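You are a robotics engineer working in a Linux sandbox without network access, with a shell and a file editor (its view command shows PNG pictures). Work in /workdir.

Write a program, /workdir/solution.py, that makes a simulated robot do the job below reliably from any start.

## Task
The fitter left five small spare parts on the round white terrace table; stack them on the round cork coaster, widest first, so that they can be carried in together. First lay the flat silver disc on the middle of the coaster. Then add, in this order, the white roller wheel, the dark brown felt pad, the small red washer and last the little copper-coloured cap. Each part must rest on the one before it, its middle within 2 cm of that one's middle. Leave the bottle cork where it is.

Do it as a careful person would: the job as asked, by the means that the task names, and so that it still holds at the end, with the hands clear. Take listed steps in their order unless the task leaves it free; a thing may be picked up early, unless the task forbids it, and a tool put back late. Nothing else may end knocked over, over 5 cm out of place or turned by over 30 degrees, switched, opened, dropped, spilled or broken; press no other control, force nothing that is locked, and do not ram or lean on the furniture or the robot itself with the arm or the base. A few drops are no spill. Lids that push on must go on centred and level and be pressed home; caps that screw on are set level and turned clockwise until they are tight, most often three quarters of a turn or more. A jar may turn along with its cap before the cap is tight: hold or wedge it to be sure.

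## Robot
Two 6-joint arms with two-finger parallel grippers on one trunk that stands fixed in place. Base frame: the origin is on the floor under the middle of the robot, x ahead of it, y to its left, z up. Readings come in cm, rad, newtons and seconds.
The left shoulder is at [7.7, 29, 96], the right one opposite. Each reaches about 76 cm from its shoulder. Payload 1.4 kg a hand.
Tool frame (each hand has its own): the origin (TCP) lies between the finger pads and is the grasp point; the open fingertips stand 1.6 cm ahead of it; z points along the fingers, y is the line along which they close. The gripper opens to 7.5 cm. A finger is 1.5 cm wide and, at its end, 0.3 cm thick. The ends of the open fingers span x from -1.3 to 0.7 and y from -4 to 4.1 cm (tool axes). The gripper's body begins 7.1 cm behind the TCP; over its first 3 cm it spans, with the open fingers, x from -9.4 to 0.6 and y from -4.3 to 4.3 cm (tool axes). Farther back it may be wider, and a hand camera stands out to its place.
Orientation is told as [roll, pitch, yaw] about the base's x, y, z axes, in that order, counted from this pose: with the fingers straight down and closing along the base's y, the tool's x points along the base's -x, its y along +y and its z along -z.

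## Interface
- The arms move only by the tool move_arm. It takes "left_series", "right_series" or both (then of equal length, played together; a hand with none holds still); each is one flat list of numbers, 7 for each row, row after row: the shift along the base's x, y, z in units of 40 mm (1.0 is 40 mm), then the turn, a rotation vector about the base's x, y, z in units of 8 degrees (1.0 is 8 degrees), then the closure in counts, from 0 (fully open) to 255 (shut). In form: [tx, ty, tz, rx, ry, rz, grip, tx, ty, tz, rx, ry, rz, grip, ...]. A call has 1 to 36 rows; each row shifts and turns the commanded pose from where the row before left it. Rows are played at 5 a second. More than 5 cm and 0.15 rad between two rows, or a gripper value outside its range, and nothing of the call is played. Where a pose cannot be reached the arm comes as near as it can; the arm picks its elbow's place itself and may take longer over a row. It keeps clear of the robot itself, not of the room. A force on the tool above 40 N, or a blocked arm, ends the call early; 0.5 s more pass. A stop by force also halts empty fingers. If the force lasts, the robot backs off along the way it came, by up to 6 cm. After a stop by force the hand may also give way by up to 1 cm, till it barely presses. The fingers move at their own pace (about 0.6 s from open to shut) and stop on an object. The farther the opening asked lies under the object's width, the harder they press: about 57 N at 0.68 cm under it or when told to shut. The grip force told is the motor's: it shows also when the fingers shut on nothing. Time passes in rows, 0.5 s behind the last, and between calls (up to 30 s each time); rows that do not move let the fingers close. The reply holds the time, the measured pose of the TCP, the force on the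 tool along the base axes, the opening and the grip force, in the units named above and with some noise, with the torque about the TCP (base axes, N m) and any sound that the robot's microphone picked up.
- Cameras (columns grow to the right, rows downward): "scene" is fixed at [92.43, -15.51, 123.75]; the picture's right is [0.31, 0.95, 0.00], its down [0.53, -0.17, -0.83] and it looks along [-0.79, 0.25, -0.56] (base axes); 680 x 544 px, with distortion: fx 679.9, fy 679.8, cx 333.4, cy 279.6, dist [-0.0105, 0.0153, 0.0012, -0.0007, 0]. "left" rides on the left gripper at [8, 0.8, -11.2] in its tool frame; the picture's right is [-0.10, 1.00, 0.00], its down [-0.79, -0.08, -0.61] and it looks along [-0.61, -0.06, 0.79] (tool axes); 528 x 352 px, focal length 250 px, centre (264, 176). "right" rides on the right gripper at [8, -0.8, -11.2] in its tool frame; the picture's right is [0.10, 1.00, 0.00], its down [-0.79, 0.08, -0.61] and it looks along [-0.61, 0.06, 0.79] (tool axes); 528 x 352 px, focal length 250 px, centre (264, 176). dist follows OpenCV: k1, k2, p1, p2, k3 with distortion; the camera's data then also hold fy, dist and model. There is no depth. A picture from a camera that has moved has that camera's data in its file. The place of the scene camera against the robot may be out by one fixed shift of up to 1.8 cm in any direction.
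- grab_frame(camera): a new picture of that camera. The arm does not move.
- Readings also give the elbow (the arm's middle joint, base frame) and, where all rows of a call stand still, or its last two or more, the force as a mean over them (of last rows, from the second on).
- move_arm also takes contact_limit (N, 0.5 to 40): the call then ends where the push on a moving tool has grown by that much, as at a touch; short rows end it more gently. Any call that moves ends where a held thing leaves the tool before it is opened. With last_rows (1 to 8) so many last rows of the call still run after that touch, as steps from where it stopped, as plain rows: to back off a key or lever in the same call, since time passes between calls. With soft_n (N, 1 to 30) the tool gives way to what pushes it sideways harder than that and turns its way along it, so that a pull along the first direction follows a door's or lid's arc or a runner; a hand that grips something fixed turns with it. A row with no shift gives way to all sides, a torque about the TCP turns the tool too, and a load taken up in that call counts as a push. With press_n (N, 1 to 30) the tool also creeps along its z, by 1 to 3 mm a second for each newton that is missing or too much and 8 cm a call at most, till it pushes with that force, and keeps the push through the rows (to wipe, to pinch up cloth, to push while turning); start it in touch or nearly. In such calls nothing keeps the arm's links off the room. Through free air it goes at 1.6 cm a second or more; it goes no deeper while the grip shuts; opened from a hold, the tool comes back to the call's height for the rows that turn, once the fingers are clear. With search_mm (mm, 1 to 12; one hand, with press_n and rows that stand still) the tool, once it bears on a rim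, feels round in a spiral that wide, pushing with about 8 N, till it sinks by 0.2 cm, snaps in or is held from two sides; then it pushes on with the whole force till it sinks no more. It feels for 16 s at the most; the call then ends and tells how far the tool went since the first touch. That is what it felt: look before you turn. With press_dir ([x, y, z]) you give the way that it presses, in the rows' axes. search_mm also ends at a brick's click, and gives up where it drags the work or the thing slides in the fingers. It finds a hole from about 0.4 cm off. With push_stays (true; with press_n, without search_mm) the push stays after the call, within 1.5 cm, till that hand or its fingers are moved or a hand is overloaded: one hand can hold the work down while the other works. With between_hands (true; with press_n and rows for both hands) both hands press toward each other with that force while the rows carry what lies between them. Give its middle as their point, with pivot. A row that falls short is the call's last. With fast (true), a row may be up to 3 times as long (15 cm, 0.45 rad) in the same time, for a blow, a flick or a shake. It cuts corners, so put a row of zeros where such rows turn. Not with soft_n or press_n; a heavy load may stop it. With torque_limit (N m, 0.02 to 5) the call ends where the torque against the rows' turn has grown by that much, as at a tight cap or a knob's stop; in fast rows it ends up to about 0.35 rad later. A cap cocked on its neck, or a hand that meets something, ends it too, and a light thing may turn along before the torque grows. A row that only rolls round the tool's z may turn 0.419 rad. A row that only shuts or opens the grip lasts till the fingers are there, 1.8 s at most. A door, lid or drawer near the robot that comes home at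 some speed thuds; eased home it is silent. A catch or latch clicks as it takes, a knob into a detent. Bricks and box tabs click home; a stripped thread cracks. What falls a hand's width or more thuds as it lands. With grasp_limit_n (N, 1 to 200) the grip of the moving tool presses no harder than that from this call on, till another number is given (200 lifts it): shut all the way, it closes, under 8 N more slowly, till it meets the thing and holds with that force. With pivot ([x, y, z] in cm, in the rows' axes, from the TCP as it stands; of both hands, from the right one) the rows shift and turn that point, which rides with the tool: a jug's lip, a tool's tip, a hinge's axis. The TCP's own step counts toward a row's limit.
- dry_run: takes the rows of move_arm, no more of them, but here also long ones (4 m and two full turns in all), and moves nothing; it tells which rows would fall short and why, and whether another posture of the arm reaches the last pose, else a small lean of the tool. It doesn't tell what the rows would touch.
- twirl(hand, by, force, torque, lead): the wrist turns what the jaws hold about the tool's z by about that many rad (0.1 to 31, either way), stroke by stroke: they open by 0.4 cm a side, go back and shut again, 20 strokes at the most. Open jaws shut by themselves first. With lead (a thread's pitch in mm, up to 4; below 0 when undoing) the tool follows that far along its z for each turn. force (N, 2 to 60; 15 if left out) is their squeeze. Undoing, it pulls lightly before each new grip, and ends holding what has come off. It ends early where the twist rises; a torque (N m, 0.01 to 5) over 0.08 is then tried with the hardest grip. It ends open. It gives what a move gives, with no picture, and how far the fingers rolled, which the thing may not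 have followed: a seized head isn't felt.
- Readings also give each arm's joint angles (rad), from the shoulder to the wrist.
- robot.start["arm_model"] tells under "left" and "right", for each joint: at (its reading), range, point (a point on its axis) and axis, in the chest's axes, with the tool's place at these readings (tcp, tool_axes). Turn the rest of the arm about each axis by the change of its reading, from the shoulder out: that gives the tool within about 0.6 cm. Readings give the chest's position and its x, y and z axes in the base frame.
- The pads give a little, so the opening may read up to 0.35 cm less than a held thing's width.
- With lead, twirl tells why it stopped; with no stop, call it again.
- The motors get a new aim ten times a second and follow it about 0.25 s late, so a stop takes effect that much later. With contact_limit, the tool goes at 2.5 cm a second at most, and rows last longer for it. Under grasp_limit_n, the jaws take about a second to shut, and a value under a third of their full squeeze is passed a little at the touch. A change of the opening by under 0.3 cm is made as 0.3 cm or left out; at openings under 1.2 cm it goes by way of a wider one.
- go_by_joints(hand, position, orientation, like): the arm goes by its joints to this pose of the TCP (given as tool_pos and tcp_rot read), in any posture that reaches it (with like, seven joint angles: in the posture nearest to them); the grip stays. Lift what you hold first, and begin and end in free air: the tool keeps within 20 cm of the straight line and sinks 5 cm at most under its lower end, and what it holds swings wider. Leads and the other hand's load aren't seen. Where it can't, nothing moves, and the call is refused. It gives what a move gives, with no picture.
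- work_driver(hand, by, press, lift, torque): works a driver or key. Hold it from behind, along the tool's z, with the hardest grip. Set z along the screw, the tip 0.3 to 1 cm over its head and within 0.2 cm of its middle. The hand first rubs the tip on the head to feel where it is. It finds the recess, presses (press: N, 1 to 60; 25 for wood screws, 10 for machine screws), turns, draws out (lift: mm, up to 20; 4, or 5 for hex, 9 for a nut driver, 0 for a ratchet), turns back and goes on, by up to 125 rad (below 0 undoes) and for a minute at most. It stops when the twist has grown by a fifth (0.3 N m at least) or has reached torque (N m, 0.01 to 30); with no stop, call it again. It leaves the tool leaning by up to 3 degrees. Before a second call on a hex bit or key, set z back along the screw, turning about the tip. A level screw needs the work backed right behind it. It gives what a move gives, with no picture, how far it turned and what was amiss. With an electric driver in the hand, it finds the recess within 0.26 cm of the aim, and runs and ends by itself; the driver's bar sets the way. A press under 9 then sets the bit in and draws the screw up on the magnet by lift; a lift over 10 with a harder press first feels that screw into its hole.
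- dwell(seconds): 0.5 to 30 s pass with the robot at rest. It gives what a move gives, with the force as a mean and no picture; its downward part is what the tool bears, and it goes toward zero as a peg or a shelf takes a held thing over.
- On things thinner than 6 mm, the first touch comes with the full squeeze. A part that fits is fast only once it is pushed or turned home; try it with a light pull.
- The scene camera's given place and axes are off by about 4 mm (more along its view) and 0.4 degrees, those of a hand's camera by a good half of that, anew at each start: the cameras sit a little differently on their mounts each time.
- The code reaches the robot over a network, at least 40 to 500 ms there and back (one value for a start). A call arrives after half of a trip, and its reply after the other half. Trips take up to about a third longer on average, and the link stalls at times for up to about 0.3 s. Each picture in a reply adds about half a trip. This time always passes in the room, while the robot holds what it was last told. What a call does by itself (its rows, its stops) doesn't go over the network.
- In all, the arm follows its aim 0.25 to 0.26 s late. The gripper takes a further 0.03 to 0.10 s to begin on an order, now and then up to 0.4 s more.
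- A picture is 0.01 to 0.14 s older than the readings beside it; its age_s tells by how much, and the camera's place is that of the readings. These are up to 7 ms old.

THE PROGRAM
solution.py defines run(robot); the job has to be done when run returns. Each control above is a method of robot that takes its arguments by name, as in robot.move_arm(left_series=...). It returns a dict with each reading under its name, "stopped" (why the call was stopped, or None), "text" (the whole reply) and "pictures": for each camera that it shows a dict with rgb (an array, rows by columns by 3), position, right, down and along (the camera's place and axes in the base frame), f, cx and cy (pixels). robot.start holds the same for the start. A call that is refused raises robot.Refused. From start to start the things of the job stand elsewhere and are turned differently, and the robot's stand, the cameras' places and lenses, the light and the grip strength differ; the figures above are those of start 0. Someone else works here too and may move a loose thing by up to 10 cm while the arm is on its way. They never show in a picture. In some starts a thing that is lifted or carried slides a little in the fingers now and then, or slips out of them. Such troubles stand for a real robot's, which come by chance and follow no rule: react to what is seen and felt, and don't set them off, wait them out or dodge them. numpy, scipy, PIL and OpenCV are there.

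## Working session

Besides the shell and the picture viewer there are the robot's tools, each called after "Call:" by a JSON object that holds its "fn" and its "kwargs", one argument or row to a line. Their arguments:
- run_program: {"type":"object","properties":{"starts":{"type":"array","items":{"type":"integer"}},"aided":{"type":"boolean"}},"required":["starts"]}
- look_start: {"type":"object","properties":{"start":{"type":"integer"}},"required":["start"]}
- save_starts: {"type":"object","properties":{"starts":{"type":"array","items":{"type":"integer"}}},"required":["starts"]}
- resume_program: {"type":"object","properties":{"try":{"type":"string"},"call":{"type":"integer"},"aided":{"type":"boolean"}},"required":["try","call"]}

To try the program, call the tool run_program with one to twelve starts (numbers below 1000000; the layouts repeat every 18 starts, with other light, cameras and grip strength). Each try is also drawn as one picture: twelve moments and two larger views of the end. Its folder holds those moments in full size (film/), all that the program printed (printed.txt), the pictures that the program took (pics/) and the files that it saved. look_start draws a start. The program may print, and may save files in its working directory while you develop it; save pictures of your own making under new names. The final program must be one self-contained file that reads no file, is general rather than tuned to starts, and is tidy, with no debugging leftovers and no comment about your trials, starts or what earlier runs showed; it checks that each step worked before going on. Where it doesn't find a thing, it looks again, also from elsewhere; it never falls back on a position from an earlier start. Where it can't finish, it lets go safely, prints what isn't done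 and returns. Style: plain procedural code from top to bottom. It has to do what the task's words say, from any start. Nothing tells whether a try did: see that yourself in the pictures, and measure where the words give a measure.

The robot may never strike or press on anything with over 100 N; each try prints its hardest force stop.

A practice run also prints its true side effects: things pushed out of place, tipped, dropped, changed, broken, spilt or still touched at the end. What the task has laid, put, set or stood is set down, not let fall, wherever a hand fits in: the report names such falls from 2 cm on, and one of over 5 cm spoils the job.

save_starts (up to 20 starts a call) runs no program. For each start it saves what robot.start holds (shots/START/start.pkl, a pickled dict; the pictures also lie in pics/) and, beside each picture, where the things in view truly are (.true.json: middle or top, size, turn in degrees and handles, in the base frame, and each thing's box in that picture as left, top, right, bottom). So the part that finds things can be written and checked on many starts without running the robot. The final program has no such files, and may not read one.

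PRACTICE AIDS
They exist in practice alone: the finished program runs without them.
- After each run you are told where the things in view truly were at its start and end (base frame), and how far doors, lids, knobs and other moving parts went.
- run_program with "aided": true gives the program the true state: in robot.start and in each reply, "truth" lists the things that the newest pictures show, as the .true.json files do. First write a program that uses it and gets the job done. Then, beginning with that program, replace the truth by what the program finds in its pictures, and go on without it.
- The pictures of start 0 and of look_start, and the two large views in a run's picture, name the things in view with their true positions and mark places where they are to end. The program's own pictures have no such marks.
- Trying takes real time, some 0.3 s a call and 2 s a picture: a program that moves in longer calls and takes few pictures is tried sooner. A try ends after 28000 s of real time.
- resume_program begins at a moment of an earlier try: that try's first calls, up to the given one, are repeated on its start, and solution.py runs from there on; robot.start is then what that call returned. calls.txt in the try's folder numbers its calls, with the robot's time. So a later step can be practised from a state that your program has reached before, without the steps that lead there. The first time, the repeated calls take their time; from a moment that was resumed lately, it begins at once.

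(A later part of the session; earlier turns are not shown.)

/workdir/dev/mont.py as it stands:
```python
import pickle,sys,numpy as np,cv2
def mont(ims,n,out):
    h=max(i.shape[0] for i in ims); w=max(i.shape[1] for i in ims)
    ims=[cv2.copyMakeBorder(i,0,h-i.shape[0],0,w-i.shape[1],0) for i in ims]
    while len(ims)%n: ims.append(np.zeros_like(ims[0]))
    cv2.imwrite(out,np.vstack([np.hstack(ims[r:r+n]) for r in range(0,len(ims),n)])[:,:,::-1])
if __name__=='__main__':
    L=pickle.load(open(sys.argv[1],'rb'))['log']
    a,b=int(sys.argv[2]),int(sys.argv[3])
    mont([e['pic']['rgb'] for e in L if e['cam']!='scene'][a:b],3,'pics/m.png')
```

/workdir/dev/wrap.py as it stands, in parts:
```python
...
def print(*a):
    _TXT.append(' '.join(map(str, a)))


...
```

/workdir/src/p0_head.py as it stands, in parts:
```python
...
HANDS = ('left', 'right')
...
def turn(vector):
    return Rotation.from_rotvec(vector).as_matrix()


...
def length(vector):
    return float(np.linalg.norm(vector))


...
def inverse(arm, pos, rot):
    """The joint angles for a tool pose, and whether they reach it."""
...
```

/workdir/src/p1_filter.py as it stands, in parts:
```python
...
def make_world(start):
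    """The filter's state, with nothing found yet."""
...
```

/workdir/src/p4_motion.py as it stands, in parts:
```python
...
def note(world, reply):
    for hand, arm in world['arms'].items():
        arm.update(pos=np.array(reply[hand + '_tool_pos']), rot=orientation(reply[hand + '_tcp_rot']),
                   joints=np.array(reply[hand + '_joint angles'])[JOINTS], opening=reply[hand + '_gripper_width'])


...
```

View /workdir/runs/010_start112/film.png

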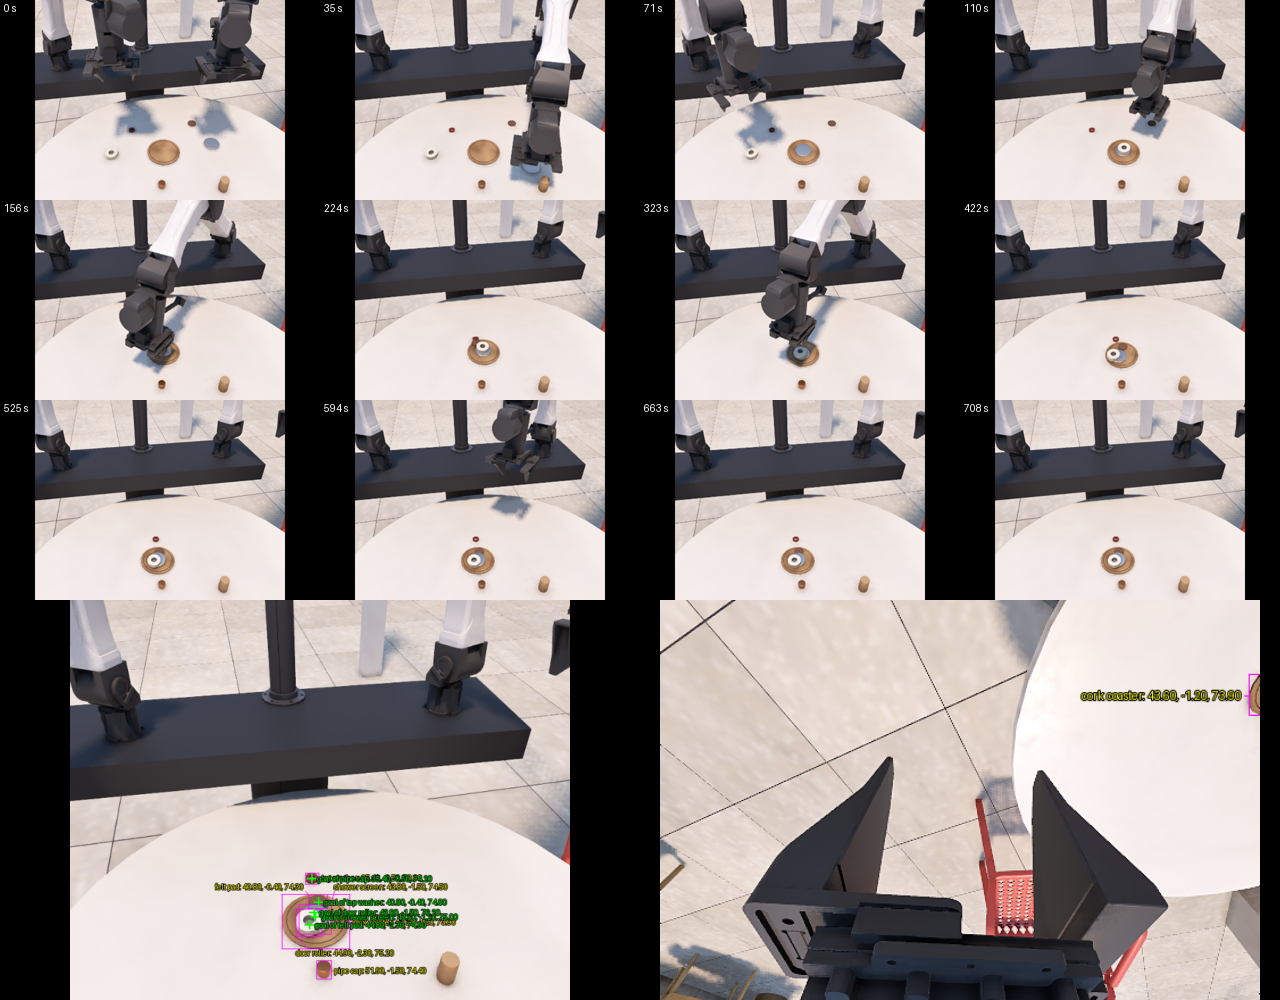

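```bash
cd /workdir; cat > dev/c3.py <<'EOF'
# tracked lag (command - reading) after each long move, joint space mean of small moves that follow
from lib import *
for run_ in sorted(glob.glob('runs/'+sys.argv[1]+'/log.pkl')):
    D=pickle.load(open(run_,'rb')); s=D['start']; w=make_world(s); note(w,s)
    C={h:[w['arms'][h]['pos'].copy(),w['arms'][h]['rot'].copy()] for h in HANDS}; n=0; print(run_)
    for k,a,r in D['log']:
        if k=='view': continue
        n+=1
        if k!='move_arm': continue
        h='left' if 'left_series' in a else 'right'; rows=np.reshape(a[h+'_series'],(-1,7)); arm=w['arms'][h]
        q0=inverse(arm,arm['pos'],arm['rot'])[0]
        for x in rows: C[h][0]=C[h][0]+x[:3]*4; C[h][1]=turn(np.radians(x[3:6]*8))@C[h][1]
        note(w,r); q1=inverse(arm,arm['pos'],arm['rot'])[0]; qc=inverse(arm,*C[h])[0]
        if h[0]==sys.argv[2] and n<int(sys.argv[3]): print(n,h[0],'len %5.1f'%length(rows[:,:3].sum(0)*4),'lag',C[h][0]-arm['pos'],'%.2f'%length(C[h][0]-arm['pos']),'jlag',((qc-q1)*1e3).round().astype(int),'moved',((q1-q0)*1e3).round().astype(int))
EOF
python3 dev/c3.py 010_start112 l 90; python3 - <<'EOF'
import pickle
D=pickle.load(open('/workdir/runs/010_start112/log.pkl','rb')); L=[x for x in D['log'] if x[0]!='view']
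print(L[38][2]['text'][:600]); print(L[71][2]['text'][:300])
EOF
```

```text
runs/010_start112/log.pkl
1 l len  26.7 lag [0.03 0.21 0.17] 0.27 jlag [-11   3 -10   4  -7 -13] moved [-852 -422  200  209    0 -362]
4 l len  38.9 lag [ 0.19 -0.12 -0.16] 0.27 jlag [ 0  8 -7 -3 -1 -9] moved [1153  615 -287 -432  -14  -14]
6 l len  13.6 lag [-0.03  0.2   0.12] 0.23 jlag [-4 -8  5  0  2 -3] moved [-306 -236  349  -47    5    7]
8 l len   9.9 lag [ 0.31  0.12 -0.25] 0.41 jlag [ -6   7  -2 -11   1  -2] moved [  -1  300 -126 -178    2    4]
10 l len  34.7 lag [-0.1   0.16  0.19] 0.27 jlag [-9 -4 -5  4 -1 -3] moved [-850 -620   22  704    3    9]
12 l len  40.8 lag [-0.21 -0.01 -0.39] 0.45 jlag [  3  -2  19 -14  -1  -9] moved [ 841  967 -666 -421   -5    7]
14 l len   4.4 lag [-0.16 -0.02 -0.73] 0.75 jlag [  4  15   3 -10   6  -2] moved [  14   55   59 -106    0  -10]
16 l len   1.3 lag [-0.11 -0.07 -0.58] 0.59 jlag [ 3 14 -3 -4  1  4] moved [  3  31   1 -23  11   2]
17 l len   0.6 lag [-0.16 -0.1  -0.51] 0.54 jlag [ 2 11  1 -6 -2  4] moved [ -1  14  -1 -16  -2   8]
19 l len   0.2 lag [-0.27 -0.   -0.6 ] 0.66 jlag [  0   7  13 -13  -4   3] moved [ 1  1  1 -5  0  0]
20 l len   0.5 lag [-0.41  0.1  -0.82] 0.92 jlag [ -2  12  13 -11  -8   2] moved [  0  -2  15 -19   0   0]
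21 l len   0.3 lag [-0.55  0.15 -1.01] 1.16 jlag [ -2  16  14 -10  -7   3] moved [-3  1  0  0 -5 -2]
23 l len   1.2 lag [-0.02  0.04 -0.01] 0.05 jlag [-1 -2  5 -3  0  2] moved [ 0 -1  0 -1 -1 -1]
24 l len   0.0 lag [-0.01  0.06 -0.01] 0.07 jlag [-2 -2  5 -3  0  2] moved [0 0 0 0 0 0]
25 l len   2.3 lag [ 0.41 -0.14  0.83] 0.94 jlag [  0 -11 -15  10   0   0] moved [  0 -30  -3  33   0   0]
27 l len  14.1 lag [-0.12 -0.1  -0.42] 0.45 jlag [ 4 11 -3 -3  3  4] moved [305 -24 -19  31  -1  -8]
29 l len   1.3 lag [-0.25  0.03 -0.61] 0.66 jlag [  3   9  10 -10   1   4] moved [  0  23   1 -10   2   0]
30 l len   0.7 lag [-0.28  0.09 -0.69] 0.75 jlag [  1   8  14 -14  -3   4] moved [  0   6  15 -21   0   0]
32 l len   0.5 lag [-0.24  0.07 -0.59] 0.64 jlag [ 0 15 -2  0 -5  2] moved [ -3  -4  30 -29  -4  -1]
33 l len   0.1 lag [-0.12 -0.01 -0.56] 0.57 jlag [ 1 13 -2 -5 -3  1] moved [-2  7 -6  6 -5  0]
35 l len   0.6 lag [ 0.01  0.01 -0.07] 0.08 jlag [-1  0  3 -4 -2  0] moved [ 1 -2  1 -1  2  1]
36 l len   0.0 lag [ 0.01  0.   -0.07] 0.07 jlag [-1  1  2 -3 -2  1] moved [0 0 1 0 0 0]
37 l len   3.8 lag [ 0.33 -0.3   0.86] 0.97 jlag [  0 -15 -10   5  -2   4] moved [  0 -45 -30  79   2  -4]
39 l len  47.8 lag [-0.44  0.98  0.66] 1.26 jlag [-48   9 -34  29  -1 -20] moved [-1112 -1038   610   510     2    34]
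72 l len  33.3 lag [-0.14  0.75  0.42] 0.87 jlag [-16 -28  21   5   4  -1] moved [1023  421  338 -841  -14  -38]
74 l len   4.2 lag [-0.6   0.9   0.34] 1.14 jlag [-14 -30  34   5   2   8] moved [  10  112   29 -154   13  -12]
76 l len   1.3 lag [-0.65  1.1   0.2 ] 1.29 jlag [-21 -26  37   4  -2  11] moved [  9  23  21 -39   0   6]
77 l len   0.8 lag [-0.47  0.91  0.42] 1.11 jlag [-20 -30  31   7  -1  12] moved [-10  24  13 -24  -5   0]
79 l len   0.3 lag [-0.37  0.9   0.4 ] 1.06 jlag [-20 -25  23  13   1  13] moved [ 2  0 -4 -3  0  0]
80 l len   0.2 lag [-0.3   0.84  0.38] 0.97 jlag [-19 -24  22  10   2  16] moved [-1  6 -3  1  0 -1]
82 l len   0.4 lag [-0.23  0.81  0.22] 0.87 jlag [-21 -22  28  -4  -2   9] moved [ 2 10 -6  2  5  8]
83 l len   0.2 lag [-0.17  0.74  0.01] 0.76 jlag [-21 -20  34 -21  -4   5] moved [-2  0  0  0 -2 -2]
85 l len   0.8 lag [ 0.06  0.2  -0.01] 0.21 jlag [-10 -14  22 -25  -3  11] moved [  9  12 -20  22   2 -10]
86 l len   0.0 lag [ 0.03  0.41 -0.01] 0.41 jlag [-13 -18  31 -30   1  10] moved [ 3  5 -8  5 -4  1]
87 l len   2.2 lag [-0.22  0.53  1.03] 1.18 jlag [-13 -49  28  11  -2  10] moved [ 13 -10 -40  44   2 -10]
89 l len  15.0 lag [-0.62  0.69  0.23] 0.96 jlag [ -5 -35  58 -13  -2   9] moved [  49  418 -933  474   -4   23]
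time: 65.0
left_tool_pos: [24.98, 38.51, 102.41]
left_tcp_rot: [0.002, 0.044, 0.479]
left_ft_force: [-1.9, -2.0, -2.6]
left_wrist_torque: [-0.02, -0.05, 0.02]
left_gripper_width: 5.66
left_gripper_force: 0.1
left_joint angles: [-0.431, -0.026, 0.0, 1.684, 1.527, 1.571, 0.047]
left_elbow: [7.21, 30.5, 122.41]
left hand out of reach, approached as far as the arm can: row 19 (row 19: joint 4 at its end (1 is at the shoulder); short by 0.7 cm and 0.017 rad)
right_tool_pos: [24.91, -39.91, 101.87]
right_tcp_rot: [-0.005, -0.002, -0.487]
right_ft_force: [-2.2, 2.4, -2.4]
right_wrist_torque: [-0.05, 
time: 108.0
left_tool_pos: [30.26, 13.4, 81.83]
left_tcp_rot: [-0.014, -0.038, -0.582]
left_ft_force: [-2.6, 2.7, 1.3]
left_wrist_torque: [-0.01, 0.07, 0.0]
left_gripper_width: 7.46
left_gripper_force: 0.0
left_joint angles: [0.592, 0.394, 0.0, 2.023, 0.686, 1.557, 0.009]
left_elbow: [16.07, 23.19, 
```

```bash
cd /workdir; cat > dev/c4.py <<'EOF'
import pickle,glob,sys
for f in sorted(glob.glob('/workdir/runs/'+sys.argv[1]+'/log.pkl')):
    L=[x for x in pickle.load(open(f,'rb'))['log'] if x[0]!='view']
    for n,(k,a,r) in enumerate(L):
        for l in r['text'].split('\n'):
            if l and not l.startswith(('time','left_','right_','chest')) and k!='grab_frame': print(f[14:27],n+1,l[:170])
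EOF
python3 dev/c4.py '0[01][890]*'; cut -c1-215 runs/010_start116/trace.txt | sed 's/ | read z [0-9.]*//; s/ ([0-9.]*s)//' | sed -n '3,62p'
```

```text
008_start10/l 1 left joints allow a turn about the tool's z of: [2.094, -2.094]
008_start10/l 2 right joints allow a turn about the tool's z of: [2.094, -2.094]
008_start10/l 4 left joints allow a turn about the tool's z of: [2.094, -2.094]
008_start10/l 6 left joints allow a turn about the tool's z of: [2.094, -2.094]
008_start10/l 8 left joints allow a turn about the tool's z of: [2.094, -2.094]
008_start10/l 10 left joints allow a turn about the tool's z of: [2.094, -2.094]
008_start10/l 12 left joints allow a turn about the tool's z of: [2.094, -2.094]
008_start10/l 13 left joints allow a turn about the tool's z of: [2.094, -2.094]
008_start10/l 15 left joints allow a turn about the tool's z of: [2.094, -2.094]
008_start10/l 16 left joints allow a turn about the tool's z of: [2.094, -2.094]
008_start10/l 17 left joints allow a turn about the tool's z of: [2.094, -2.094]
008_start10/l 19 left joints allow a turn about the tool's z of: [2.094, -2.094]
008_start10/l 20 left joints allow a turn about the tool's z of: [2.094, -2.094]
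008_start10/l 22 left joints allow a turn about the tool's z of: [2.094, -2.094]
008_start10/l 24 left joints allow a turn about the tool's z of: [2.094, -2.094]
008_start10/l 25 left joints allow a turn about the tool's z of: [2.094, -2.094]
008_start10/l 27 left joints allow a turn about the tool's z of: [2.094, -2.094]
008_start10/l 28 left joints allow a turn about the tool's z of: [2.094, -2.094]
008_start10/l 30 left joints allow a turn about the tool's z of: [2.094, -2.094]
008_start10/l 31 left joints allow a turn about the tool's z of: [2.094, -2.094]
008_start10/l 33 left joints allow a turn about the tool's z of: [1.745, -1.745]
008_start10/l 35 right joints allow a turn about the tool's z of: [2.094, -2.094]
008_start10/l 37 right joints allow a turn about the tool's z of: [2.094, -2.094]
008_start10/l 39 right joints allow a turn about the tool's z of: [2.094, -2.094]
008_start10/l 41 right joints allow a turn about the tool's z of: [2.094, -2.094]
008_start10/l 43 right joints allow a turn about the tool's z of: [2.094, -1.92]
008_start10/l 44 right joints allow a turn about the tool's z of: [2.094, -1.92]
008_start10/l 46 right joints allow a turn about the tool's z of: [2.094, -2.094]
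008_start10/l 48 right joints allow a turn about the tool's z of: [2.094, -2.094]
008_start10/l 49 right joints allow a turn about the tool's z of: [2.094, -2.094]
008_start10/l 51 right joints allow a turn about the tool's z of: [2.094, -1.92]
008_start10/l 53 right joints allow a turn about the tool's z of: [2.094, -1.92]
008_start10/l 54 right joints allow a turn about the tool's z of: [2.094, -1.92]
008_start10/l 56 right joints allow a turn about the tool's z of: [2.094, -1.92]
008_start10/l 57 right joints allow a turn about the tool's z of: [2.094, -1.92]
008_start10/l 59 right joints allow a turn about the tool's z of: [2.094, -1.92]
008_start10/l 60 right joints allow a turn about the tool's z of: [2.094, -1.92]
008_start10/l 62 right joints allow a turn about the tool's z of: [2.269, -2.094]
008_start10/l 63 left joints allow a turn about the tool's z of: [2.094, -2.094]
008_start10/l 65 left joints allow a turn about the tool's z of: [2.094, -2.094]
008_start10/l 67 left joints allow a turn about the tool's z of: [2.094, -2.094]
008_start10/l 68 left joints allow a turn about the tool's z of: [2.094, -2.094]
008_start10/l 70 left joints allow a turn about the tool's z of: [2.094, -2.094]
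008_start10/l 71 left joints allow a turn about the tool's z of: [2.094, -2.094]
008_start10/l 72 left joints allow a turn about the tool's z of: [2.094, -2.094]
008_start10/l 74 left joints allow a turn about the tool's z of: [2.094, -2.094]
008_start10/l 75 left joints allow a turn about the tool's z of: [2.094, -2.094]
008_start10/l 77 left joints allow a turn about the tool's z of: [2.094, -2.094]
008_start10/l 79 left joints allow a turn about the tool's z of: [2.094, -2.094]
008_start10/l 80 left joints allow a turn about the tool's z of: [2.094, -2.094]
008_start10/l 82 left joints allow a turn about the tool's z of: [2.094, -2.094]
008_start10/l 83 left joints allow a turn about the tool's z of: [2.094, -2.094]
008_start10/l 85 left joints allow a turn about the tool's z of: [2.094, -2.094]
008_start10/l 86 left joints allow a turn about the tool's z of: [2.094, -2.094]
008_start10/l 88 left joints allow a turn about the tool's z of: [2.094, -2.094]
008_start10/l 90 left joints allow a turn about the tool's z of: [2.094, -2.094]
008_start10/l 92 left joints allow a turn about the tool's z of: [2.094, -2.094]
008_start10/l 93 left joints allow a turn about the tool's z of: [2.094, -2.094]
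008_start10/l 95 left joints allow a turn about the tool's z of: [2.094, -2.094]
008_start10/l 96 left joints allow a turn about the tool's z of: [2.094, -2.094]
008_start10/l 98 left joints allow a turn about the tool's z of: [2.094, -2.094]
008_start10/l 99 left joints allow a turn about the tool's z of: [2.094, -2.094]
008_start10/l 100 left joints allow a turn about the tool's z of: [2.094, -2.094]
008_start10/l 102 left joints allow a turn about the tool's z of: [2.094, -2.094]
008_start10/l 103 left joints allow a turn about the tool's z of: [2.094, -2.094]
008_start10/l 105 left joints allow a turn about the tool's z of: [2.094, -2.094]
008_start10/l 107 left joints allow a turn about the tool's z of: [2.094, -2.094]
008_start10/l 108 left joints allow a turn about the tool's z of: [2.094, -2.094]
008_start10/l 110 left joints allow a turn about the tool's z of: [2.094, -2.094]
008_start10/l 111 left joints allow a turn about the tool's z of: [2.094, -2.094]
008_start10/l 113 left joints allow a turn about the tool's z of: [2.094, -2.094]
008_start10/l 114 left joints allow a turn about the tool's z of: [2.094, -2.094]
008_start10/l 115 left joints allow a turn about the tool's z of: [2.094, -2.094]
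008_start10/l 117 left joints allow a turn about the tool's z of: [2.094, -1.92]
008_start10/l 118 right joints allow a turn about the tool's z of: [2.094, -1.92]
008_start10/l 120 right joints allow a turn about the tool's z of: [2.094, -1.92]
008_start10/l 122 right joints allow a turn about the tool's z of: [2.094, -1.92]
008_start10/l 123 right joints allow a turn about the tool's z of: [2.094, -1.92]
008_start10/l 125 right joints allow a turn about the tool's z of: [2.094, -1.92]
008_start10/l 126 right joints allow a turn about the tool's z of: [2.094, -1.92]
008_start10/l 129 right joints allow a turn about the tool's z of: [2.094, -1.92]
008_start10/l 130 right joints allow a turn about the tool's z of: [2.094, -1.92]
008_start10/l 132 right joints allow a turn about the tool's z of: [2.094, -1.92]
008_start10/l 134 right joints allow a turn about the tool's z of: [2.094, -1.92]
008_start10/l 135 right joints allow a turn about the tool's z of: [2.094, -1.92]
008_start10/l 137 right joints allow a turn about the tool's z of: [2.094, -1.92]
008_start10/l 138 right joints allow a turn about the tool's z of: [2.094, -1.92]
008_start10/l 140 right joints allow a turn about the tool's z of: [2.094, -1.92]
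008_start10/l 141 right joints allow a turn about the tool's z of: [2.094, -1.92]
008_start10/l 143 right joints allow a turn about the tool's z of: [2.094, -1.92]
008_start10/l 144 right joints allow a turn about the tool's z of: [2.094, -1.92]
008_start10/l 146 right joints allow a turn about the tool's z of: [2.269, -2.094]
008_start15/l 1 left joints allow a turn about the tool's z of: [2.094, -2.094]
008_start15/l 2 right joints allow a turn about the tool's z of: [2.094, -2.094]
008_start15/l 4 left joints allow a turn about the tool's z of: [2.094, -2.094]
008_start15/l 6 left joints allow a turn about the tool's z of: [2.094, -1.92]
008_start15/l 8 left joints allow a turn about the tool's z of: [2.094, -1.92]
008_start15/l 10 left joints allow a turn about the tool's z of: [2.094, -1.92]
008_start15/l 12 left joints allow a turn about the tool's z of: [2.094, -1.92]
008_start15/l 13 left joints allow a turn about the tool's z of: [2.094, -1.92]
008_start15/l 15 left joints allow a turn about the tool's z of: [2.094, -1.92]
008_start15/l 16 left joints allow a turn about the tool's z of: [2.094, -1.92]
008_start15/l 18 left joints allow a turn about the tool's z of: [2.094, -1.92]
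008_start15/l 19 left joints allow a turn about the tool's z of: [2.094, -1.92]
008_start15/l 20 left joints allow a turn about the tool's z of: [2.094, -1.92]
008_start15/l 22 left joints allow a turn about the tool's z of: [2.094, -1.92]
008_start15/l 23 left joints allow a turn about the tool's z of: [2.094, -1.92]
008_start15/l 25 left joints allow a turn about the tool's z of: [2.094, -1.92]
008_start15/l 27 left joints allow a turn about the tool's z of: [2.094, -1.92]
008_start15/l 28 left joints allow a turn about the tool's z of: [2.094, -1.92]
008_start15/l 30 left joints allow a turn about the tool's z of: [2.094, -1.92]
008_start15/l 31 left joints allow a turn about the tool's z of: [2.094, -1.92]
008_start15/l 33 left joints allow a turn about the tool's z of: [2.094, -1.92]
008_start15/l 34 left joints allow a turn about the tool's z of: [2.094, -1.92]
008_start15/l 36 left joints allow a turn about the tool's z of: [2.269, -2.094]
008_start15/l 38 right joints allow a turn about the tool's z of: [2.094, -2.094]
008_start15/l 40 right joints allow a turn about the tool's z of: [2.094, -2.094]
008_start15/l 42 right joints allow a turn about the tool's z of: [2.094, -2.094]
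008_start15/l 44 right joints allow a turn about the tool's z of: [2.094, -2.094]
008_start15/l 46 right joints allow a turn about the tool's z of: [2.094, -2.094]
008_start15/l 47 right joints allow a turn about the tool's z of: [2.094, -2.094]
008_start15/l 49 right joints allow a turn about the tool's z of: [2.094, -2.094]
008_start15/l 50 right joints allow a turn about the tool's z of: [2.094, -2.094]
008_start15/l 53 right joints allow a turn about the tool's z of: [2.094, -2.094]
008_start15/l 54 right joints allow a turn about the tool's z of: [2.094, -2.094]
008_start15/l 56 right joints allow a turn about the tool's z of: [2.094, -2.094]
008_start15/l 58 right joints allow a turn about the tool's z of: [2.094, -2.094]
008_start15/l 59 right joints allow a turn about the tool's z of: [2.094, -2.094]
008_start15/l 61 right joints allow a turn about the tool's z of: [2.094, -2.094]
008_start15/l 62 right joints allow a turn about the tool's z of: [2.094, -2.094]
008_start15/l 64 right joints allow a turn about the tool's z of: [2.094, -2.094]
008_start15/l 65 right joints allow a turn about the tool's z of: [2.094, -2.094]
008_start15/l 67 right joints allow a turn about the tool's z of: [2.094, -2.094]
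008_start15/l 69 right joints allow a turn about the tool's z of: [2.094, -2.094]
008_start15/l 71 right joints allow a turn about the tool's z of: [2.094, -2.094]
008_start15/l 72 right joints allow a turn about the tool's z of: [2.094, -2.094]
008_start15/l 74 right joints allow a turn about the tool's z of: [2.094, -2.094]
008_start15/l 75 right joints allow a turn about the tool's z of: [2.094, -2.094]
008_start15/l 76 right joints allow a turn about the tool's z of: [2.094, -2.094]
008_start15/l 78 right joints allow a turn about the tool's z of: [2.094, -2.094]
008_start15/l 79 right joints allow a turn about the tool's z of: [2.094, -2.094]
008_start15/l 81 right joints allow a turn about the tool's z of: [2.094, -2.094]
008_start15/l 83 right joints allow a turn about the tool's z of: [2.094, -2.094]
008_start15/l 84 right joints allow a turn about the tool's z of: [2.094, -2.094]
008_start15/l 86 right joints allow a turn about the tool's z of: [2.094, -2.094]
008_start15/l 87 right joints allow a turn about the tool's z of: [2.094, -2.094]
008_start15/l 89 right joints allow a turn about the tool's z of: [2.094, -2.094]
008_start15/l 90 right joints allow a turn about the tool's z of: [2.094, -2.094]
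008_start15/l 92 right joints allow a turn about the tool's z of: [2.094, -2.094]
008_start15/l 94 right joints allow a turn about the tool's z of: [2.094, -2.094]
008_start15/l 96 right joints allow a turn about the tool's z of: [2.094, -2.094]
008_start15/l 97 right joints allow a turn about the tool's z of: [2.094, -2.094]
008_start15/l 99 right joints allow a turn about the tool's z of: [2.094, -2.094]
008_start15/l 100 right joints allow a turn about the tool's z of: [2.094, -2.094]
008_start15/l 102 right joints allow a turn about the tool's z of: [2.094, -2.094]
008_start15/l 103 right joints allow a turn about the tool's z of: [2.094, -2.094]
008_start15/l 104 right joints allow a turn about the tool's z of: [2.094, -2.094]
008_start15/l 106 right joints allow a turn about the tool's z of: [2.094, -2.094]
008_start15/l 107 right joints allow a turn about the tool's z of: [2.094, -2.094]
008_start15/l 109 right joints allow a turn about the tool's z of: [2.094, -2.094]
008_start15/l 111 right joints allow a turn about the tool's z of: [2.094, -2.094]
008_start15/l 112 right joints allow a turn about the tool's z of: [2.094, -2.094]
008_start15/l 114 right joints allow a turn about the tool's z of: [2.094, -2.094]
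008_start15/l 115 right joints allow a turn about the tool's z of: [2.094, -2.094]
008_start15/l 117 right joints allow a turn about the tool's z of: [2.094, -2.094]
008_start15/l 118 right joints allow a turn about the tool's z of: [2.094, -2.094]
008_start15/l 119 right joints allow a turn about the tool's z of: [2.094, -2.094]
008_start15/l 121 right joints allow a turn about the tool's z of: [2.094, -2.094]
008_start15/l 123 right joints allow a turn about the tool's z of: [2.094, -2.094]
008_start15/l 125 right joints allow a turn about the tool's z of: [2.094, -2.094]
008_start15/l 126 right joints allow a turn about the tool's z of: [2.094, -2.094]
008_start15/l 128 right joints allow a turn about the tool's z of: [2.094, -2.094]
008_start15/l 129 right joints allow a turn about the tool's z of: [2.094, -2.094]
008_start15/l 132 right joints allow a turn about the tool's z of: [2.094, -2.094]
008_start15/l 133 right joints allow a turn about the tool's z of: [2.094, -2.094]
008_start15/l 135 right joints allow a turn about the tool's z of: [2.094, -2.094]
008_start15/l 137 right joints allow a turn about the tool's z of: [2.094, -2.094]
008_start15/l 138 right joints allow a turn about the tool's z of: [2.094, -2.094]
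008_start15/l 140 right joints allow a turn about the tool's z of: [2.094, -2.094]
008_start15/l 141 right joints allow a turn about the tool's z of: [2.094, -2.094]
008_start15/l 143 right joints allow a turn about the tool's z of: [2.094, -2.094]
008_start15/l 144 right joints allow a turn about the tool's z of: [2.094, -2.094]
008_start15/l 146 right joints allow a turn about the tool's z of: [2.094, -2.094]
008_start15/l 147 right joints allow a turn about the tool's z of: [2.094, -2.094]
< truncated lines 185-2340 >
...oints allow a turn about the tool's z of: [2.094, -2.094]
010_start117/ 6 left joints allow a turn about the tool's z of: [2.094, -2.094]
010_start117/ 8 left joints allow a turn about the tool's z of: [2.094, -2.094]
010_start117/ 10 left joints allow a turn about the tool's z of: [2.094, -2.094]
010_start117/ 12 left joints allow a turn about the tool's z of: [2.094, -2.094]
010_start117/ 13 left joints allow a turn about the tool's z of: [2.094, -2.094]
010_start117/ 15 left joints allow a turn about the tool's z of: [2.094, -2.094]
010_start117/ 16 left joints allow a turn about the tool's z of: [2.094, -2.094]
010_start117/ 17 left joints allow a turn about the tool's z of: [2.094, -2.094]
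010_start117/ 18 left joints allow a turn about the tool's z of: [2.094, -2.094]
010_start117/ 20 left joints allow a turn about the tool's z of: [2.094, -2.094]
010_start117/ 21 left joints allow a turn about the tool's z of: [2.094, -2.094]
010_start117/ 22 left joints allow a turn about the tool's z of: [2.094, -2.094]
010_start117/ 24 left joints allow a turn about the tool's z of: [2.094, -2.094]
010_start117/ 26 left joints allow a turn about the tool's z of: [2.094, -2.094]
010_start117/ 27 left joints allow a turn about the tool's z of: [2.094, -2.094]
010_start117/ 29 left joints allow a turn about the tool's z of: [2.094, -2.094]
010_start117/ 30 left joints allow a turn about the tool's z of: [2.094, -2.094]
010_start117/ 32 left joints allow a turn about the tool's z of: [2.094, -2.094]
010_start117/ 33 left joints allow a turn about the tool's z of: [2.094, -2.094]
010_start117/ 34 left joints allow a turn about the tool's z of: [2.094, -2.094]
010_start117/ 36 left joints allow a turn about the tool's z of: [1.571, -1.571]
010_start117/ 37 right joints allow a turn about the tool's z of: [2.094, -2.094]
010_start117/ 39 right joints allow a turn about the tool's z of: [2.094, -2.094]
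010_start117/ 41 right joints allow a turn about the tool's z of: [2.094, -2.094]
010_start117/ 43 right joints allow a turn about the tool's z of: [2.094, -2.094]
010_start117/ 45 right joints allow a turn about the tool's z of: [2.094, -2.094]
010_start117/ 46 right joints allow a turn about the tool's z of: [2.094, -2.094]
010_start117/ 48 right joints allow a turn about the tool's z of: [2.094, -2.094]
010_start117/ 50 right joints allow a turn about the tool's z of: [2.094, -2.094]
010_start117/ 51 right joints allow a turn about the tool's z of: [2.094, -2.094]
010_start117/ 52 right joints allow a turn about the tool's z of: [2.094, -2.094]
010_start117/ 54 right joints allow a turn about the tool's z of: [2.094, -2.094]
010_start117/ 56 right joints allow a turn about the tool's z of: [2.094, -2.094]
010_start117/ 57 right joints allow a turn about the tool's z of: [2.094, -2.094]
010_start117/ 59 right joints allow a turn about the tool's z of: [2.094, -2.094]
010_start117/ 60 right joints allow a turn about the tool's z of: [2.094, -2.094]
010_start117/ 61 right joints allow a turn about the tool's z of: [2.094, -2.094]
010_start117/ 62 right joints allow a turn about the tool's z of: [2.094, -2.094]
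010_start117/ 64 right joints allow a turn about the tool's z of: [2.094, -2.094]
010_start117/ 66 right joints allow a turn about the tool's z of: [2.094, -2.094]
010_start117/ 68 right joints allow a turn about the tool's z of: [2.094, -2.094]
010_start117/ 69 right joints allow a turn about the tool's z of: [2.094, -2.094]
010_start117/ 71 right joints allow a turn about the tool's z of: [2.094, -2.094]
010_start117/ 72 right joints allow a turn about the tool's z of: [2.094, -2.094]
010_start117/ 73 right joints allow a turn about the tool's z of: [2.094, -2.094]
010_start117/ 75 right joints allow a turn about the tool's z of: [2.094, -2.094]
010_start117/ 76 right joints allow a turn about the tool's z of: [2.094, -2.094]
010_start117/ 77 right joints allow a turn about the tool's z of: [2.094, -2.094]
010_start117/ 79 right joints allow a turn about the tool's z of: [2.094, -2.094]
010_start117/ 81 right joints allow a turn about the tool's z of: [2.094, -2.094]
010_start117/ 82 right joints allow a turn about the tool's z of: [2.094, -2.094]
010_start117/ 84 right joints allow a turn about the tool's z of: [2.094, -2.094]
010_start117/ 85 right joints allow a turn about the tool's z of: [2.094, -2.094]
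010_start117/ 87 right joints allow a turn about the tool's z of: [2.094, -2.094]
010_start117/ 88 right joints allow a turn about the tool's z of: [2.094, -2.094]
010_start117/ 89 right joints allow a turn about the tool's z of: [2.094, -2.094]
010_start117/ 91 right joints allow a turn about the tool's z of: [2.094, -2.094]
010_start117/ 93 right joints allow a turn about the tool's z of: [2.094, -2.094]
010_start117/ 95 right joints allow a turn about the tool's z of: [2.094, -2.094]
010_start117/ 96 right joints allow a turn about the tool's z of: [2.094, -2.094]
010_start117/ 98 right joints allow a turn about the tool's z of: [2.094, -2.094]
010_start117/ 99 right joints allow a turn about the tool's z of: [2.094, -2.094]
010_start117/ 101 right joints allow a turn about the tool's z of: [2.094, -2.094]
010_start117/ 102 right joints allow a turn about the tool's z of: [2.094, -2.094]
010_start117/ 103 right joints allow a turn about the tool's z of: [2.094, -2.094]
010_start117/ 105 right joints allow a turn about the tool's z of: [2.094, -2.094]
010_start117/ 106 right joints allow a turn about the tool's z of: [2.094, -2.094]
010_start117/ 107 right joints allow a turn about the tool's z of: [2.094, -2.094]
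010_start117/ 109 right joints allow a turn about the tool's z of: [2.094, -2.094]
010_start117/ 111 right joints allow a turn about the tool's z of: [2.094, -2.094]
010_start117/ 112 right joints allow a turn about the tool's z of: [2.094, -2.094]
010_start117/ 114 right joints allow a turn about the tool's z of: [2.094, -2.094]
010_start117/ 115 right joints allow a turn about the tool's z of: [2.094, -2.094]
010_start117/ 116 right joints allow a turn about the tool's z of: [2.094, -2.094]
010_start117/ 117 right joints allow a turn about the tool's z of: [2.094, -2.094]
010_start117/ 119 right joints allow a turn about the tool's z of: [2.094, -2.094]
010_start117/ 121 right joints allow a turn about the tool's z of: [2.094, -2.094]
010_start117/ 123 right joints allow a turn about the tool's z of: [2.094, -2.094]
010_start117/ 124 right joints allow a turn about the tool's z of: [2.094, -2.094]
010_start117/ 126 right joints allow a turn about the tool's z of: [2.094, -2.094]
010_start117/ 127 right joints allow a turn about the tool's z of: [2.094, -2.094]
010_start117/ 130 right joints allow a turn about the tool's z of: [2.094, -2.094]
010_start117/ 131 right joints allow a turn about the tool's z of: [2.094, -2.094]
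010_start117/ 132 right joints allow a turn about the tool's z of: [2.094, -2.094]
010_start117/ 134 right joints allow a turn about the tool's z of: [2.094, -2.094]
010_start117/ 136 right joints allow a turn about the tool's z of: [2.094, -2.094]
010_start117/ 137 right joints allow a turn about the tool's z of: [2.094, -2.094]
010_start117/ 139 right joints allow a turn about the tool's z of: [2.094, -2.094]
010_start117/ 140 right joints allow a turn about the tool's z of: [2.094, -2.094]
010_start117/ 142 right joints allow a turn about the tool's z of: [2.094, -2.094]
010_start117/ 143 right joints allow a turn about the tool's z of: [2.094, -2.094]
010_start117/ 144 right joints allow a turn about the tool's z of: [2.094, -2.094]
010_start117/ 145 right joints allow a turn about the tool's z of: [2.094, -2.094]
010_start117/ 147 right joints allow a turn about the tool's z of: [2.269, -2.094]
#3   look scene z 73.13 coaster 0.98 pad 0.98 disc 0.94 cork 0.93 cap 0.91 washer 0.83
== disc: left tilt 15 swing 0 at [43.83 11.47 73.13] level 0.00 tip_shift None
#4 18s l cmd [ 14.1  -38.9  -12.69] got [ 13.98 -38.98 -12.19] tip [38.85  1.5 ] h 14.84 roll -0.4 tilt 6.2 w 7.49 F [-5.  5. -2.] g 0
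#5   look left z 73.06 coaster 0.97 disc 0.81 cork 0.91 cap 0.83 washer 0.92 | h 14.66 roll 2.8 miss [ -1.65   8.55 -14.59]
#6 21s l cmd [-0.91 11.31 -0.32] got [-0.99 11.22 -0.91] tip [37.76 13.15] h 13.77 roll 0.3 tilt 4.5 w 7.49 F [ 4. -3.  1.] g 0
#7   look left z 73.05 coaster 0.98 pad 0.98 disc 0.66 cork 0.90 cap 0.84 washer 0.81 | h 13.65 roll 0.3 miss [  6.54   0.55 -13.59]
== disc: left tilt 15 swing 0 at [43.43 10.83 73.05] level -0.00 tip_shift [-0.07  0.05 -0.01]
#8 24s l cmd [ 5.74 -2.45 -7.47] got [ 6.   -2.71 -6.63] tip [43.46 10.69] h 6.81 roll -0.0 tilt 16.3 w 7.49 F [ 1. -1.  2.] g 0 miss [-0.41  0.11 -6.82]
#9   look left z 72.99 coaster 0.98 disc 0.73 cork 0.90 cap 0.68 | h 6.40 roll -0.1 miss [-0.57  0.2  -6.41]
#10 27s l cmd [-0.34  0.41 -4.26] got [-0.34  0.41 -4.2 ] tip [42.7  11.15] h 2.25 roll -0.2 tilt 15.0 w 6.40 F [ 0. -1.  2.] g 0 miss [-0.01  0.02 -2.26]
#11   look left z 73.09 coaster 0.97 pad 0.95 disc 0.86 | h 2.23 roll -0.1 miss [-3.19  5.26 -2.23]
Setback: the disc has moved
#12 30s l cmd [ 0.57 -0.29  4.24] got [-0.12  0.04  2.86] tip [42.64 11.2 ] h 5.07 roll -0.2 tilt 15.0 w 6.40 F [-0. -1. -1.] g 0 miss [-3.07  5.28 -5.07]
== disc: left tilt 15 swing 0 at [42.56 17.14 73.09] level 0.00 tip_shift [-0.07  0.05 -0.01]
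#13 33s l cmd [-0.26  6.21  0.94] got [0.13 5.87 1.43] tip [42.66 16.91] h 6.48 roll -0.0 tilt 15.1 w 7.49 F [ 4. -3. -1.] g 0 miss [-0.5   0.18 -6.48]
#14   look left z 73.23 coaster 0.98 pad 0.97 -disc 0.43 cork 0.88 | h 6.39 roll -0.1 miss [-0.44  0.25 -6.39]
Setback: the disc is not where it was
#15 37s l cmd [-17.54  24.27  20.44] got [-17.52  24.34  20.54] tip [24.46 39.74] h 27.26 roll -0.1 tilt 0.2 w 7.49 F [ 0. -0. -2.] g 0
#16   look scene z 73.22 coaster 0.98 pad 0.98 cork 0.93 cap 0.91 washer 0.84 disc 0.59
== disc: right tilt 6 swing 0 at [ 43.52 -19.11  73.22] level -0.00 tip_shift None
#17 42s r cmd [ 14.19  32.56 -12.41] got [ 14.08  32.25 -11.87] tip [38.65 -7.86] h 14.88 roll 0.4 tilt 6.6 w 7.49 F [-4. -4. -1.] g 0
#18   look right z 73.16 coaster 0.98 pad 0.98 cork 0.88 -disc 0.34 | h 14.67 roll 0.3 miss [ -1.09 -12.58 -14.68]
#19 46s r cmd [  0.08 -12.98  -0.35] got [  0.19 -12.72  -0.9 ] tip [ 37.91 -20.52] h 13.81 roll -0.3 tilt 5.0 w 7.49 F [ 3.  2. -0.] g 0
#20   look right z 73.04 coaster 0.98 pad 0.98 cap 0.85 washer 0.97 disc 0.58 | h 13.95 roll 0.0 miss [  6.08  -0.   -13.94]
== disc: right tilt 9 swing 0 at [ 44.06 -18.71  73.04] level 0.00 tip_shift [-0.01 -0.03  0.32]
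#21 48s r cmd [ 5.77  1.77 -7.83] got [ 5.64  1.63 -7.32] tip [ 43.6  -18.96] h 6.52 roll -0.2 tilt 9.0 w 7.49 F [-4. -1.  0.] g 0 miss [ 0.16  0.13 -6.51]
#22   look right z 73.17 coaster 0.97 disc 0.56 | h 6.42 roll -0.0 miss [-0.13  0.03 -6.43]
#23 51s r cmd [-0.12 -0.01 -4.24] got [ 0.34  0.17 -3.89] tip [ 44.   -18.68] h 2.53 roll 0.1 tilt 10.2 w 6.40 F [-0. -0.  1.] g 0 miss [-0.54 -0.04 -2.54]
#24   look right z 73.17 coaster 0.98 disc 0.77 | h 2.40 roll 0.1 miss [-0.53 -0.13 -2.41]
#25 54s r cmd [-0.44 -0.25 -1.27] got [-0.48 -0.16 -1.33] tip [ 43.44 -18.82] h 1.10 roll 0.1 tilt 8.7 w 6.40 F [1. 1. 0.] g 0 miss [ 0.03 -0.1  -1.1 ]
#26 55s r cmd [ 0.05 -0.08 -0.6 ] got [ 0.14 -0.09 -0.52] tip [ 43.59 -18.91] h 0.57 roll -0.1 tilt 9.0 w 6.40 F [0. 0. 2.] g 0 miss [-0.09  0.03 -0.57]
#27   look right z 73.20 coaster 0.95 washer 0.92 disc 0.71 | h 0.58 roll 0.2 miss [-0.09  0.07 -0.58]
#28 57s r cmd [-0.1   0.06 -0.34] got [-0.28 -0.01 -0.5 ] tip [ 43.3  -18.98] h 0.09 roll 0.0 tilt 8.7 w 6.40 F [-2. -0.  1.] g 0 miss [ 0.2   0.02 -0.09]
#29 58s r cmd [ 0.18  0.07 -0.2 ] got [-0.02  0.03 -0.05] tip [ 43.27 -18.95] h 0.05 roll 0.0 tilt 8.4 w 6.40 F [-5. -1.  3.] g 0 miss [ 0.22 -0.02 -0.04]
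#30   look right z 73.29 coaster 0.95 washer 0.93 disc 0.62 | h 0.00 roll 0.1 miss [ 0.12  0.03 -0.  ]
#31 60s r cmd [-0.    0.08  0.59] got [ 0.03 -0.03  0.03] tip [ 43.36 -18.99] h 0.03 roll 0.2 tilt 8.6 w 6.40 F [-1.  0.  1.] g 0 miss [ 0.1   0.06 -0.03]
#32 64s r cmd [0. 0. 0.] got [0.   0.02 0.  ] tip [ 43.36 -18.97] h 0.03 roll 0.2 tilt 8.6 w 3.38 F [0. 0. 1.] g 12 miss [ 0.09  0.04 -0.03]
#33 65s r cmd [ 0.03 -0.01  0.03] got [0. 0. 0.] tip [ 43.36 -18.97] h 0.03 roll 0.2 tilt 8.6 w 3.38 F [1. 1. 0.] g 12 miss [ 0.09  0.04 -0.03]
#34 67s r cmd [0. 0. 0.] got [0. 0. 0.] tip [ 43.36 -18.97] h 0.03 roll 0.2 tilt 8.6 w 5.69 F [0. 1. 0.] g 0 miss [ 0.09  0.04 -0.03]
#35 69s r cmd [0.32 0.09 3.61] got [-0.12 -0.03  2.86] tip [ 43.23 -19.01] h 2.89 roll 0.1 tilt 8.3 w 5.69 F [ 0.  1. -2.] g 0 miss [ 0.23  0.03 -2.89]
Setback: the fingers missed the disc
#36 71s r cmd [-0.16 -0.04  2.86] got [-0.12 -0.07  2.85] tip [ 43.11 -19.07] h 5.73 roll 0.1 tilt 8.4 w 5.69 F [-3. -1. -3.] g 0 miss [ 0.36  0.05 -5.73]
== disc: right tilt 9 swing 0 at [ 43.78 -18.8   73.29] level -0.00 tip_shift [-0.01 -0.03  0.33]
#37 73s r cmd [0.3  0.17 0.28] got [0.63 0.21 0.78] tip [ 43.77 -18.85] h 6.49 roll 0.1 tilt 9.3 w 7.49 F [ 1. -1.  0.] g 0 miss [-0.34  0.04 -6.5 ]
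#38   look right z 73.30 coaster 0.97 disc 0.59 | h 6.55 roll 0.1 miss [-0.36  0.16 -6.56]
#39 76s r cmd [-0.38  0.06 -4.37] got [ 0.03  0.13 -3.53] tip [ 43.88 -18.8 ] h 3.01 roll -0.3 tilt 10.2 w 6.29 F [ 0. -0.  2.] g 0 miss [-0.45  0.07 -3.02]
#40   look right z 73.30 coaster 0.97 disc 0.78 | h 3.03 roll -0.2 miss [-0.49  0.15 -3.05]
#41 78s r cmd [-0.46 -0.   -1.59] got [-0.58 -0.06 -1.69] tip [ 43.3  -18.93] h 1.38 roll -0.1 tilt 8.6 w 6.29 F [-1. -0.  1.] g 0 miss [ 0.14  0.03 -1.38]
#42 79s r cmd [ 0.12  0.06 -0.74] got [ 0.06  0.02 -0.75] tip [ 43.35 -18.91] h 0.63 roll -0.1 tilt 8.4 w 6.29 F [-1. -0.  2.] g 0 miss [ 0.09  0.02 -0.63]
#43   look right z 73.35 coaster 0.95 washer 0.92 roller 0.77 | h 0.50 roll 0.0 miss [ 0.08 -0.03 -0.51]
Setback: the disc is not where it was
#44 83s r cmd [ 0.49 -0.02  4.12] got [-0.08 -0.12  2.78] tip [ 43.24 -18.94] h 3.29 roll 0.1 tilt 8.3 w 6.29 F [-2. -0. -2.] g 0 miss [ 0.19  0.05 -3.29]
#45 87s r cmd [-18.67 -21.61  23.62] got [-18.16 -21.28  23.86] tip [ 24.93 -39.39] h 27.29 roll -0.2 tilt 0.2 w 6.29 F [ 0.  1. -1.] g 0
#46   look scene z 73.37 coaster 0.98 pad 0.98 cork 0.93 cap 0.90 washer 0.83 roller 0.67
#47 91s r cmd [ 11.8   36.52 -12.9 ] got [ 11.57  36.26 -12.06] tip [36.8  -4.37] h 15.16 roll 0.4 tilt 6.8 w 7.49 F [-4. -4. -0.] g 0
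#48   look right z 73.37 coaster 0.98 pad 0.98 cork 0.88 cap 0.88 | h 15.14 roll 0.3 miss [ -3.97 -15.66 -15.13]
#49 94s r cmd [ 11.01 -13.34  -0.81] got [ 10.99 -13.03  -0.8 ] tip [ 47.6  -16.99] h 14.35 roll -0.3 tilt 6.0 w 7.49 F [-8. -2. -2.] g 0
#50   look right z 73.41 coaster 0.98 cork 0.90 cap 0.92 roller 0.63 | h 14.47 roll -0.1 miss [ -4.47  -0.62 -14.46]
#51 97s r cmd [-11.85 -11.75  -0.12] got [-11.71 -11.88  -0.75] tip [ 35.61 -28.49] h 13.75 roll -0.1 tilt 4.2 w 7.49 F [3. 0. 0.] g 0
#52   look right z 73.40 coaster 0.98 cork 0.90 washer 0.94 roller 0.81 | h 13.73 roll 0.0 miss [  8.2    9.26 -13.7 ]
```

```bash
cd /workdir; sed -i "s/'chest'))/'chest')) and 'allow a turn' not in l/" dev/c4.py; python3 dev/c4.py '0[01][890]*' | cut -c1-190 | head -20; python3 dev/zoom.py disc 010_start116:9,14,16,22,24
```

```text
008_start2/lo 35 left hand out of reach, approached as far as the arm can: row 21 (row 21: joint 4 at its end (1 is at the shoulder); short by 0.4 cm and 0.0 rad)
009_start104/ 66 right hand out of reach, approached as far as the arm can: row 20 (row 20: joint 4 at its end (1 is at the shoulder); short by 0.5 cm and 0.017 rad)
010_start110/ 35 left hand out of reach, approached as far as the arm can: row 22 (row 22: joint 4 at its end (1 is at the shoulder); short by 0.6 cm and 0.017 rad)
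010_start111/ 34 left hand out of reach, approached as far as the arm can: row 19 (row 19: joint 4 at its end (1 is at the shoulder); short by 0.5 cm and 0.017 rad)
010_start112/ 39 left hand out of reach, approached as far as the arm can: row 19 (row 19: joint 4 at its end (1 is at the shoulder); short by 0.7 cm and 0.017 rad)
010_start112/ 262 left hand out of reach, approached as far as the arm can: row 19 (row 19: joint 4 at its end (1 is at the shoulder); short by 0.6 cm and 0.017 rad)
010_start112/ 473 left hand out of reach, approached as far as the arm can: row 21 (row 21: joint 4 at its end (1 is at the shoulder); short by 0.5 cm and 0.017 rad)
```

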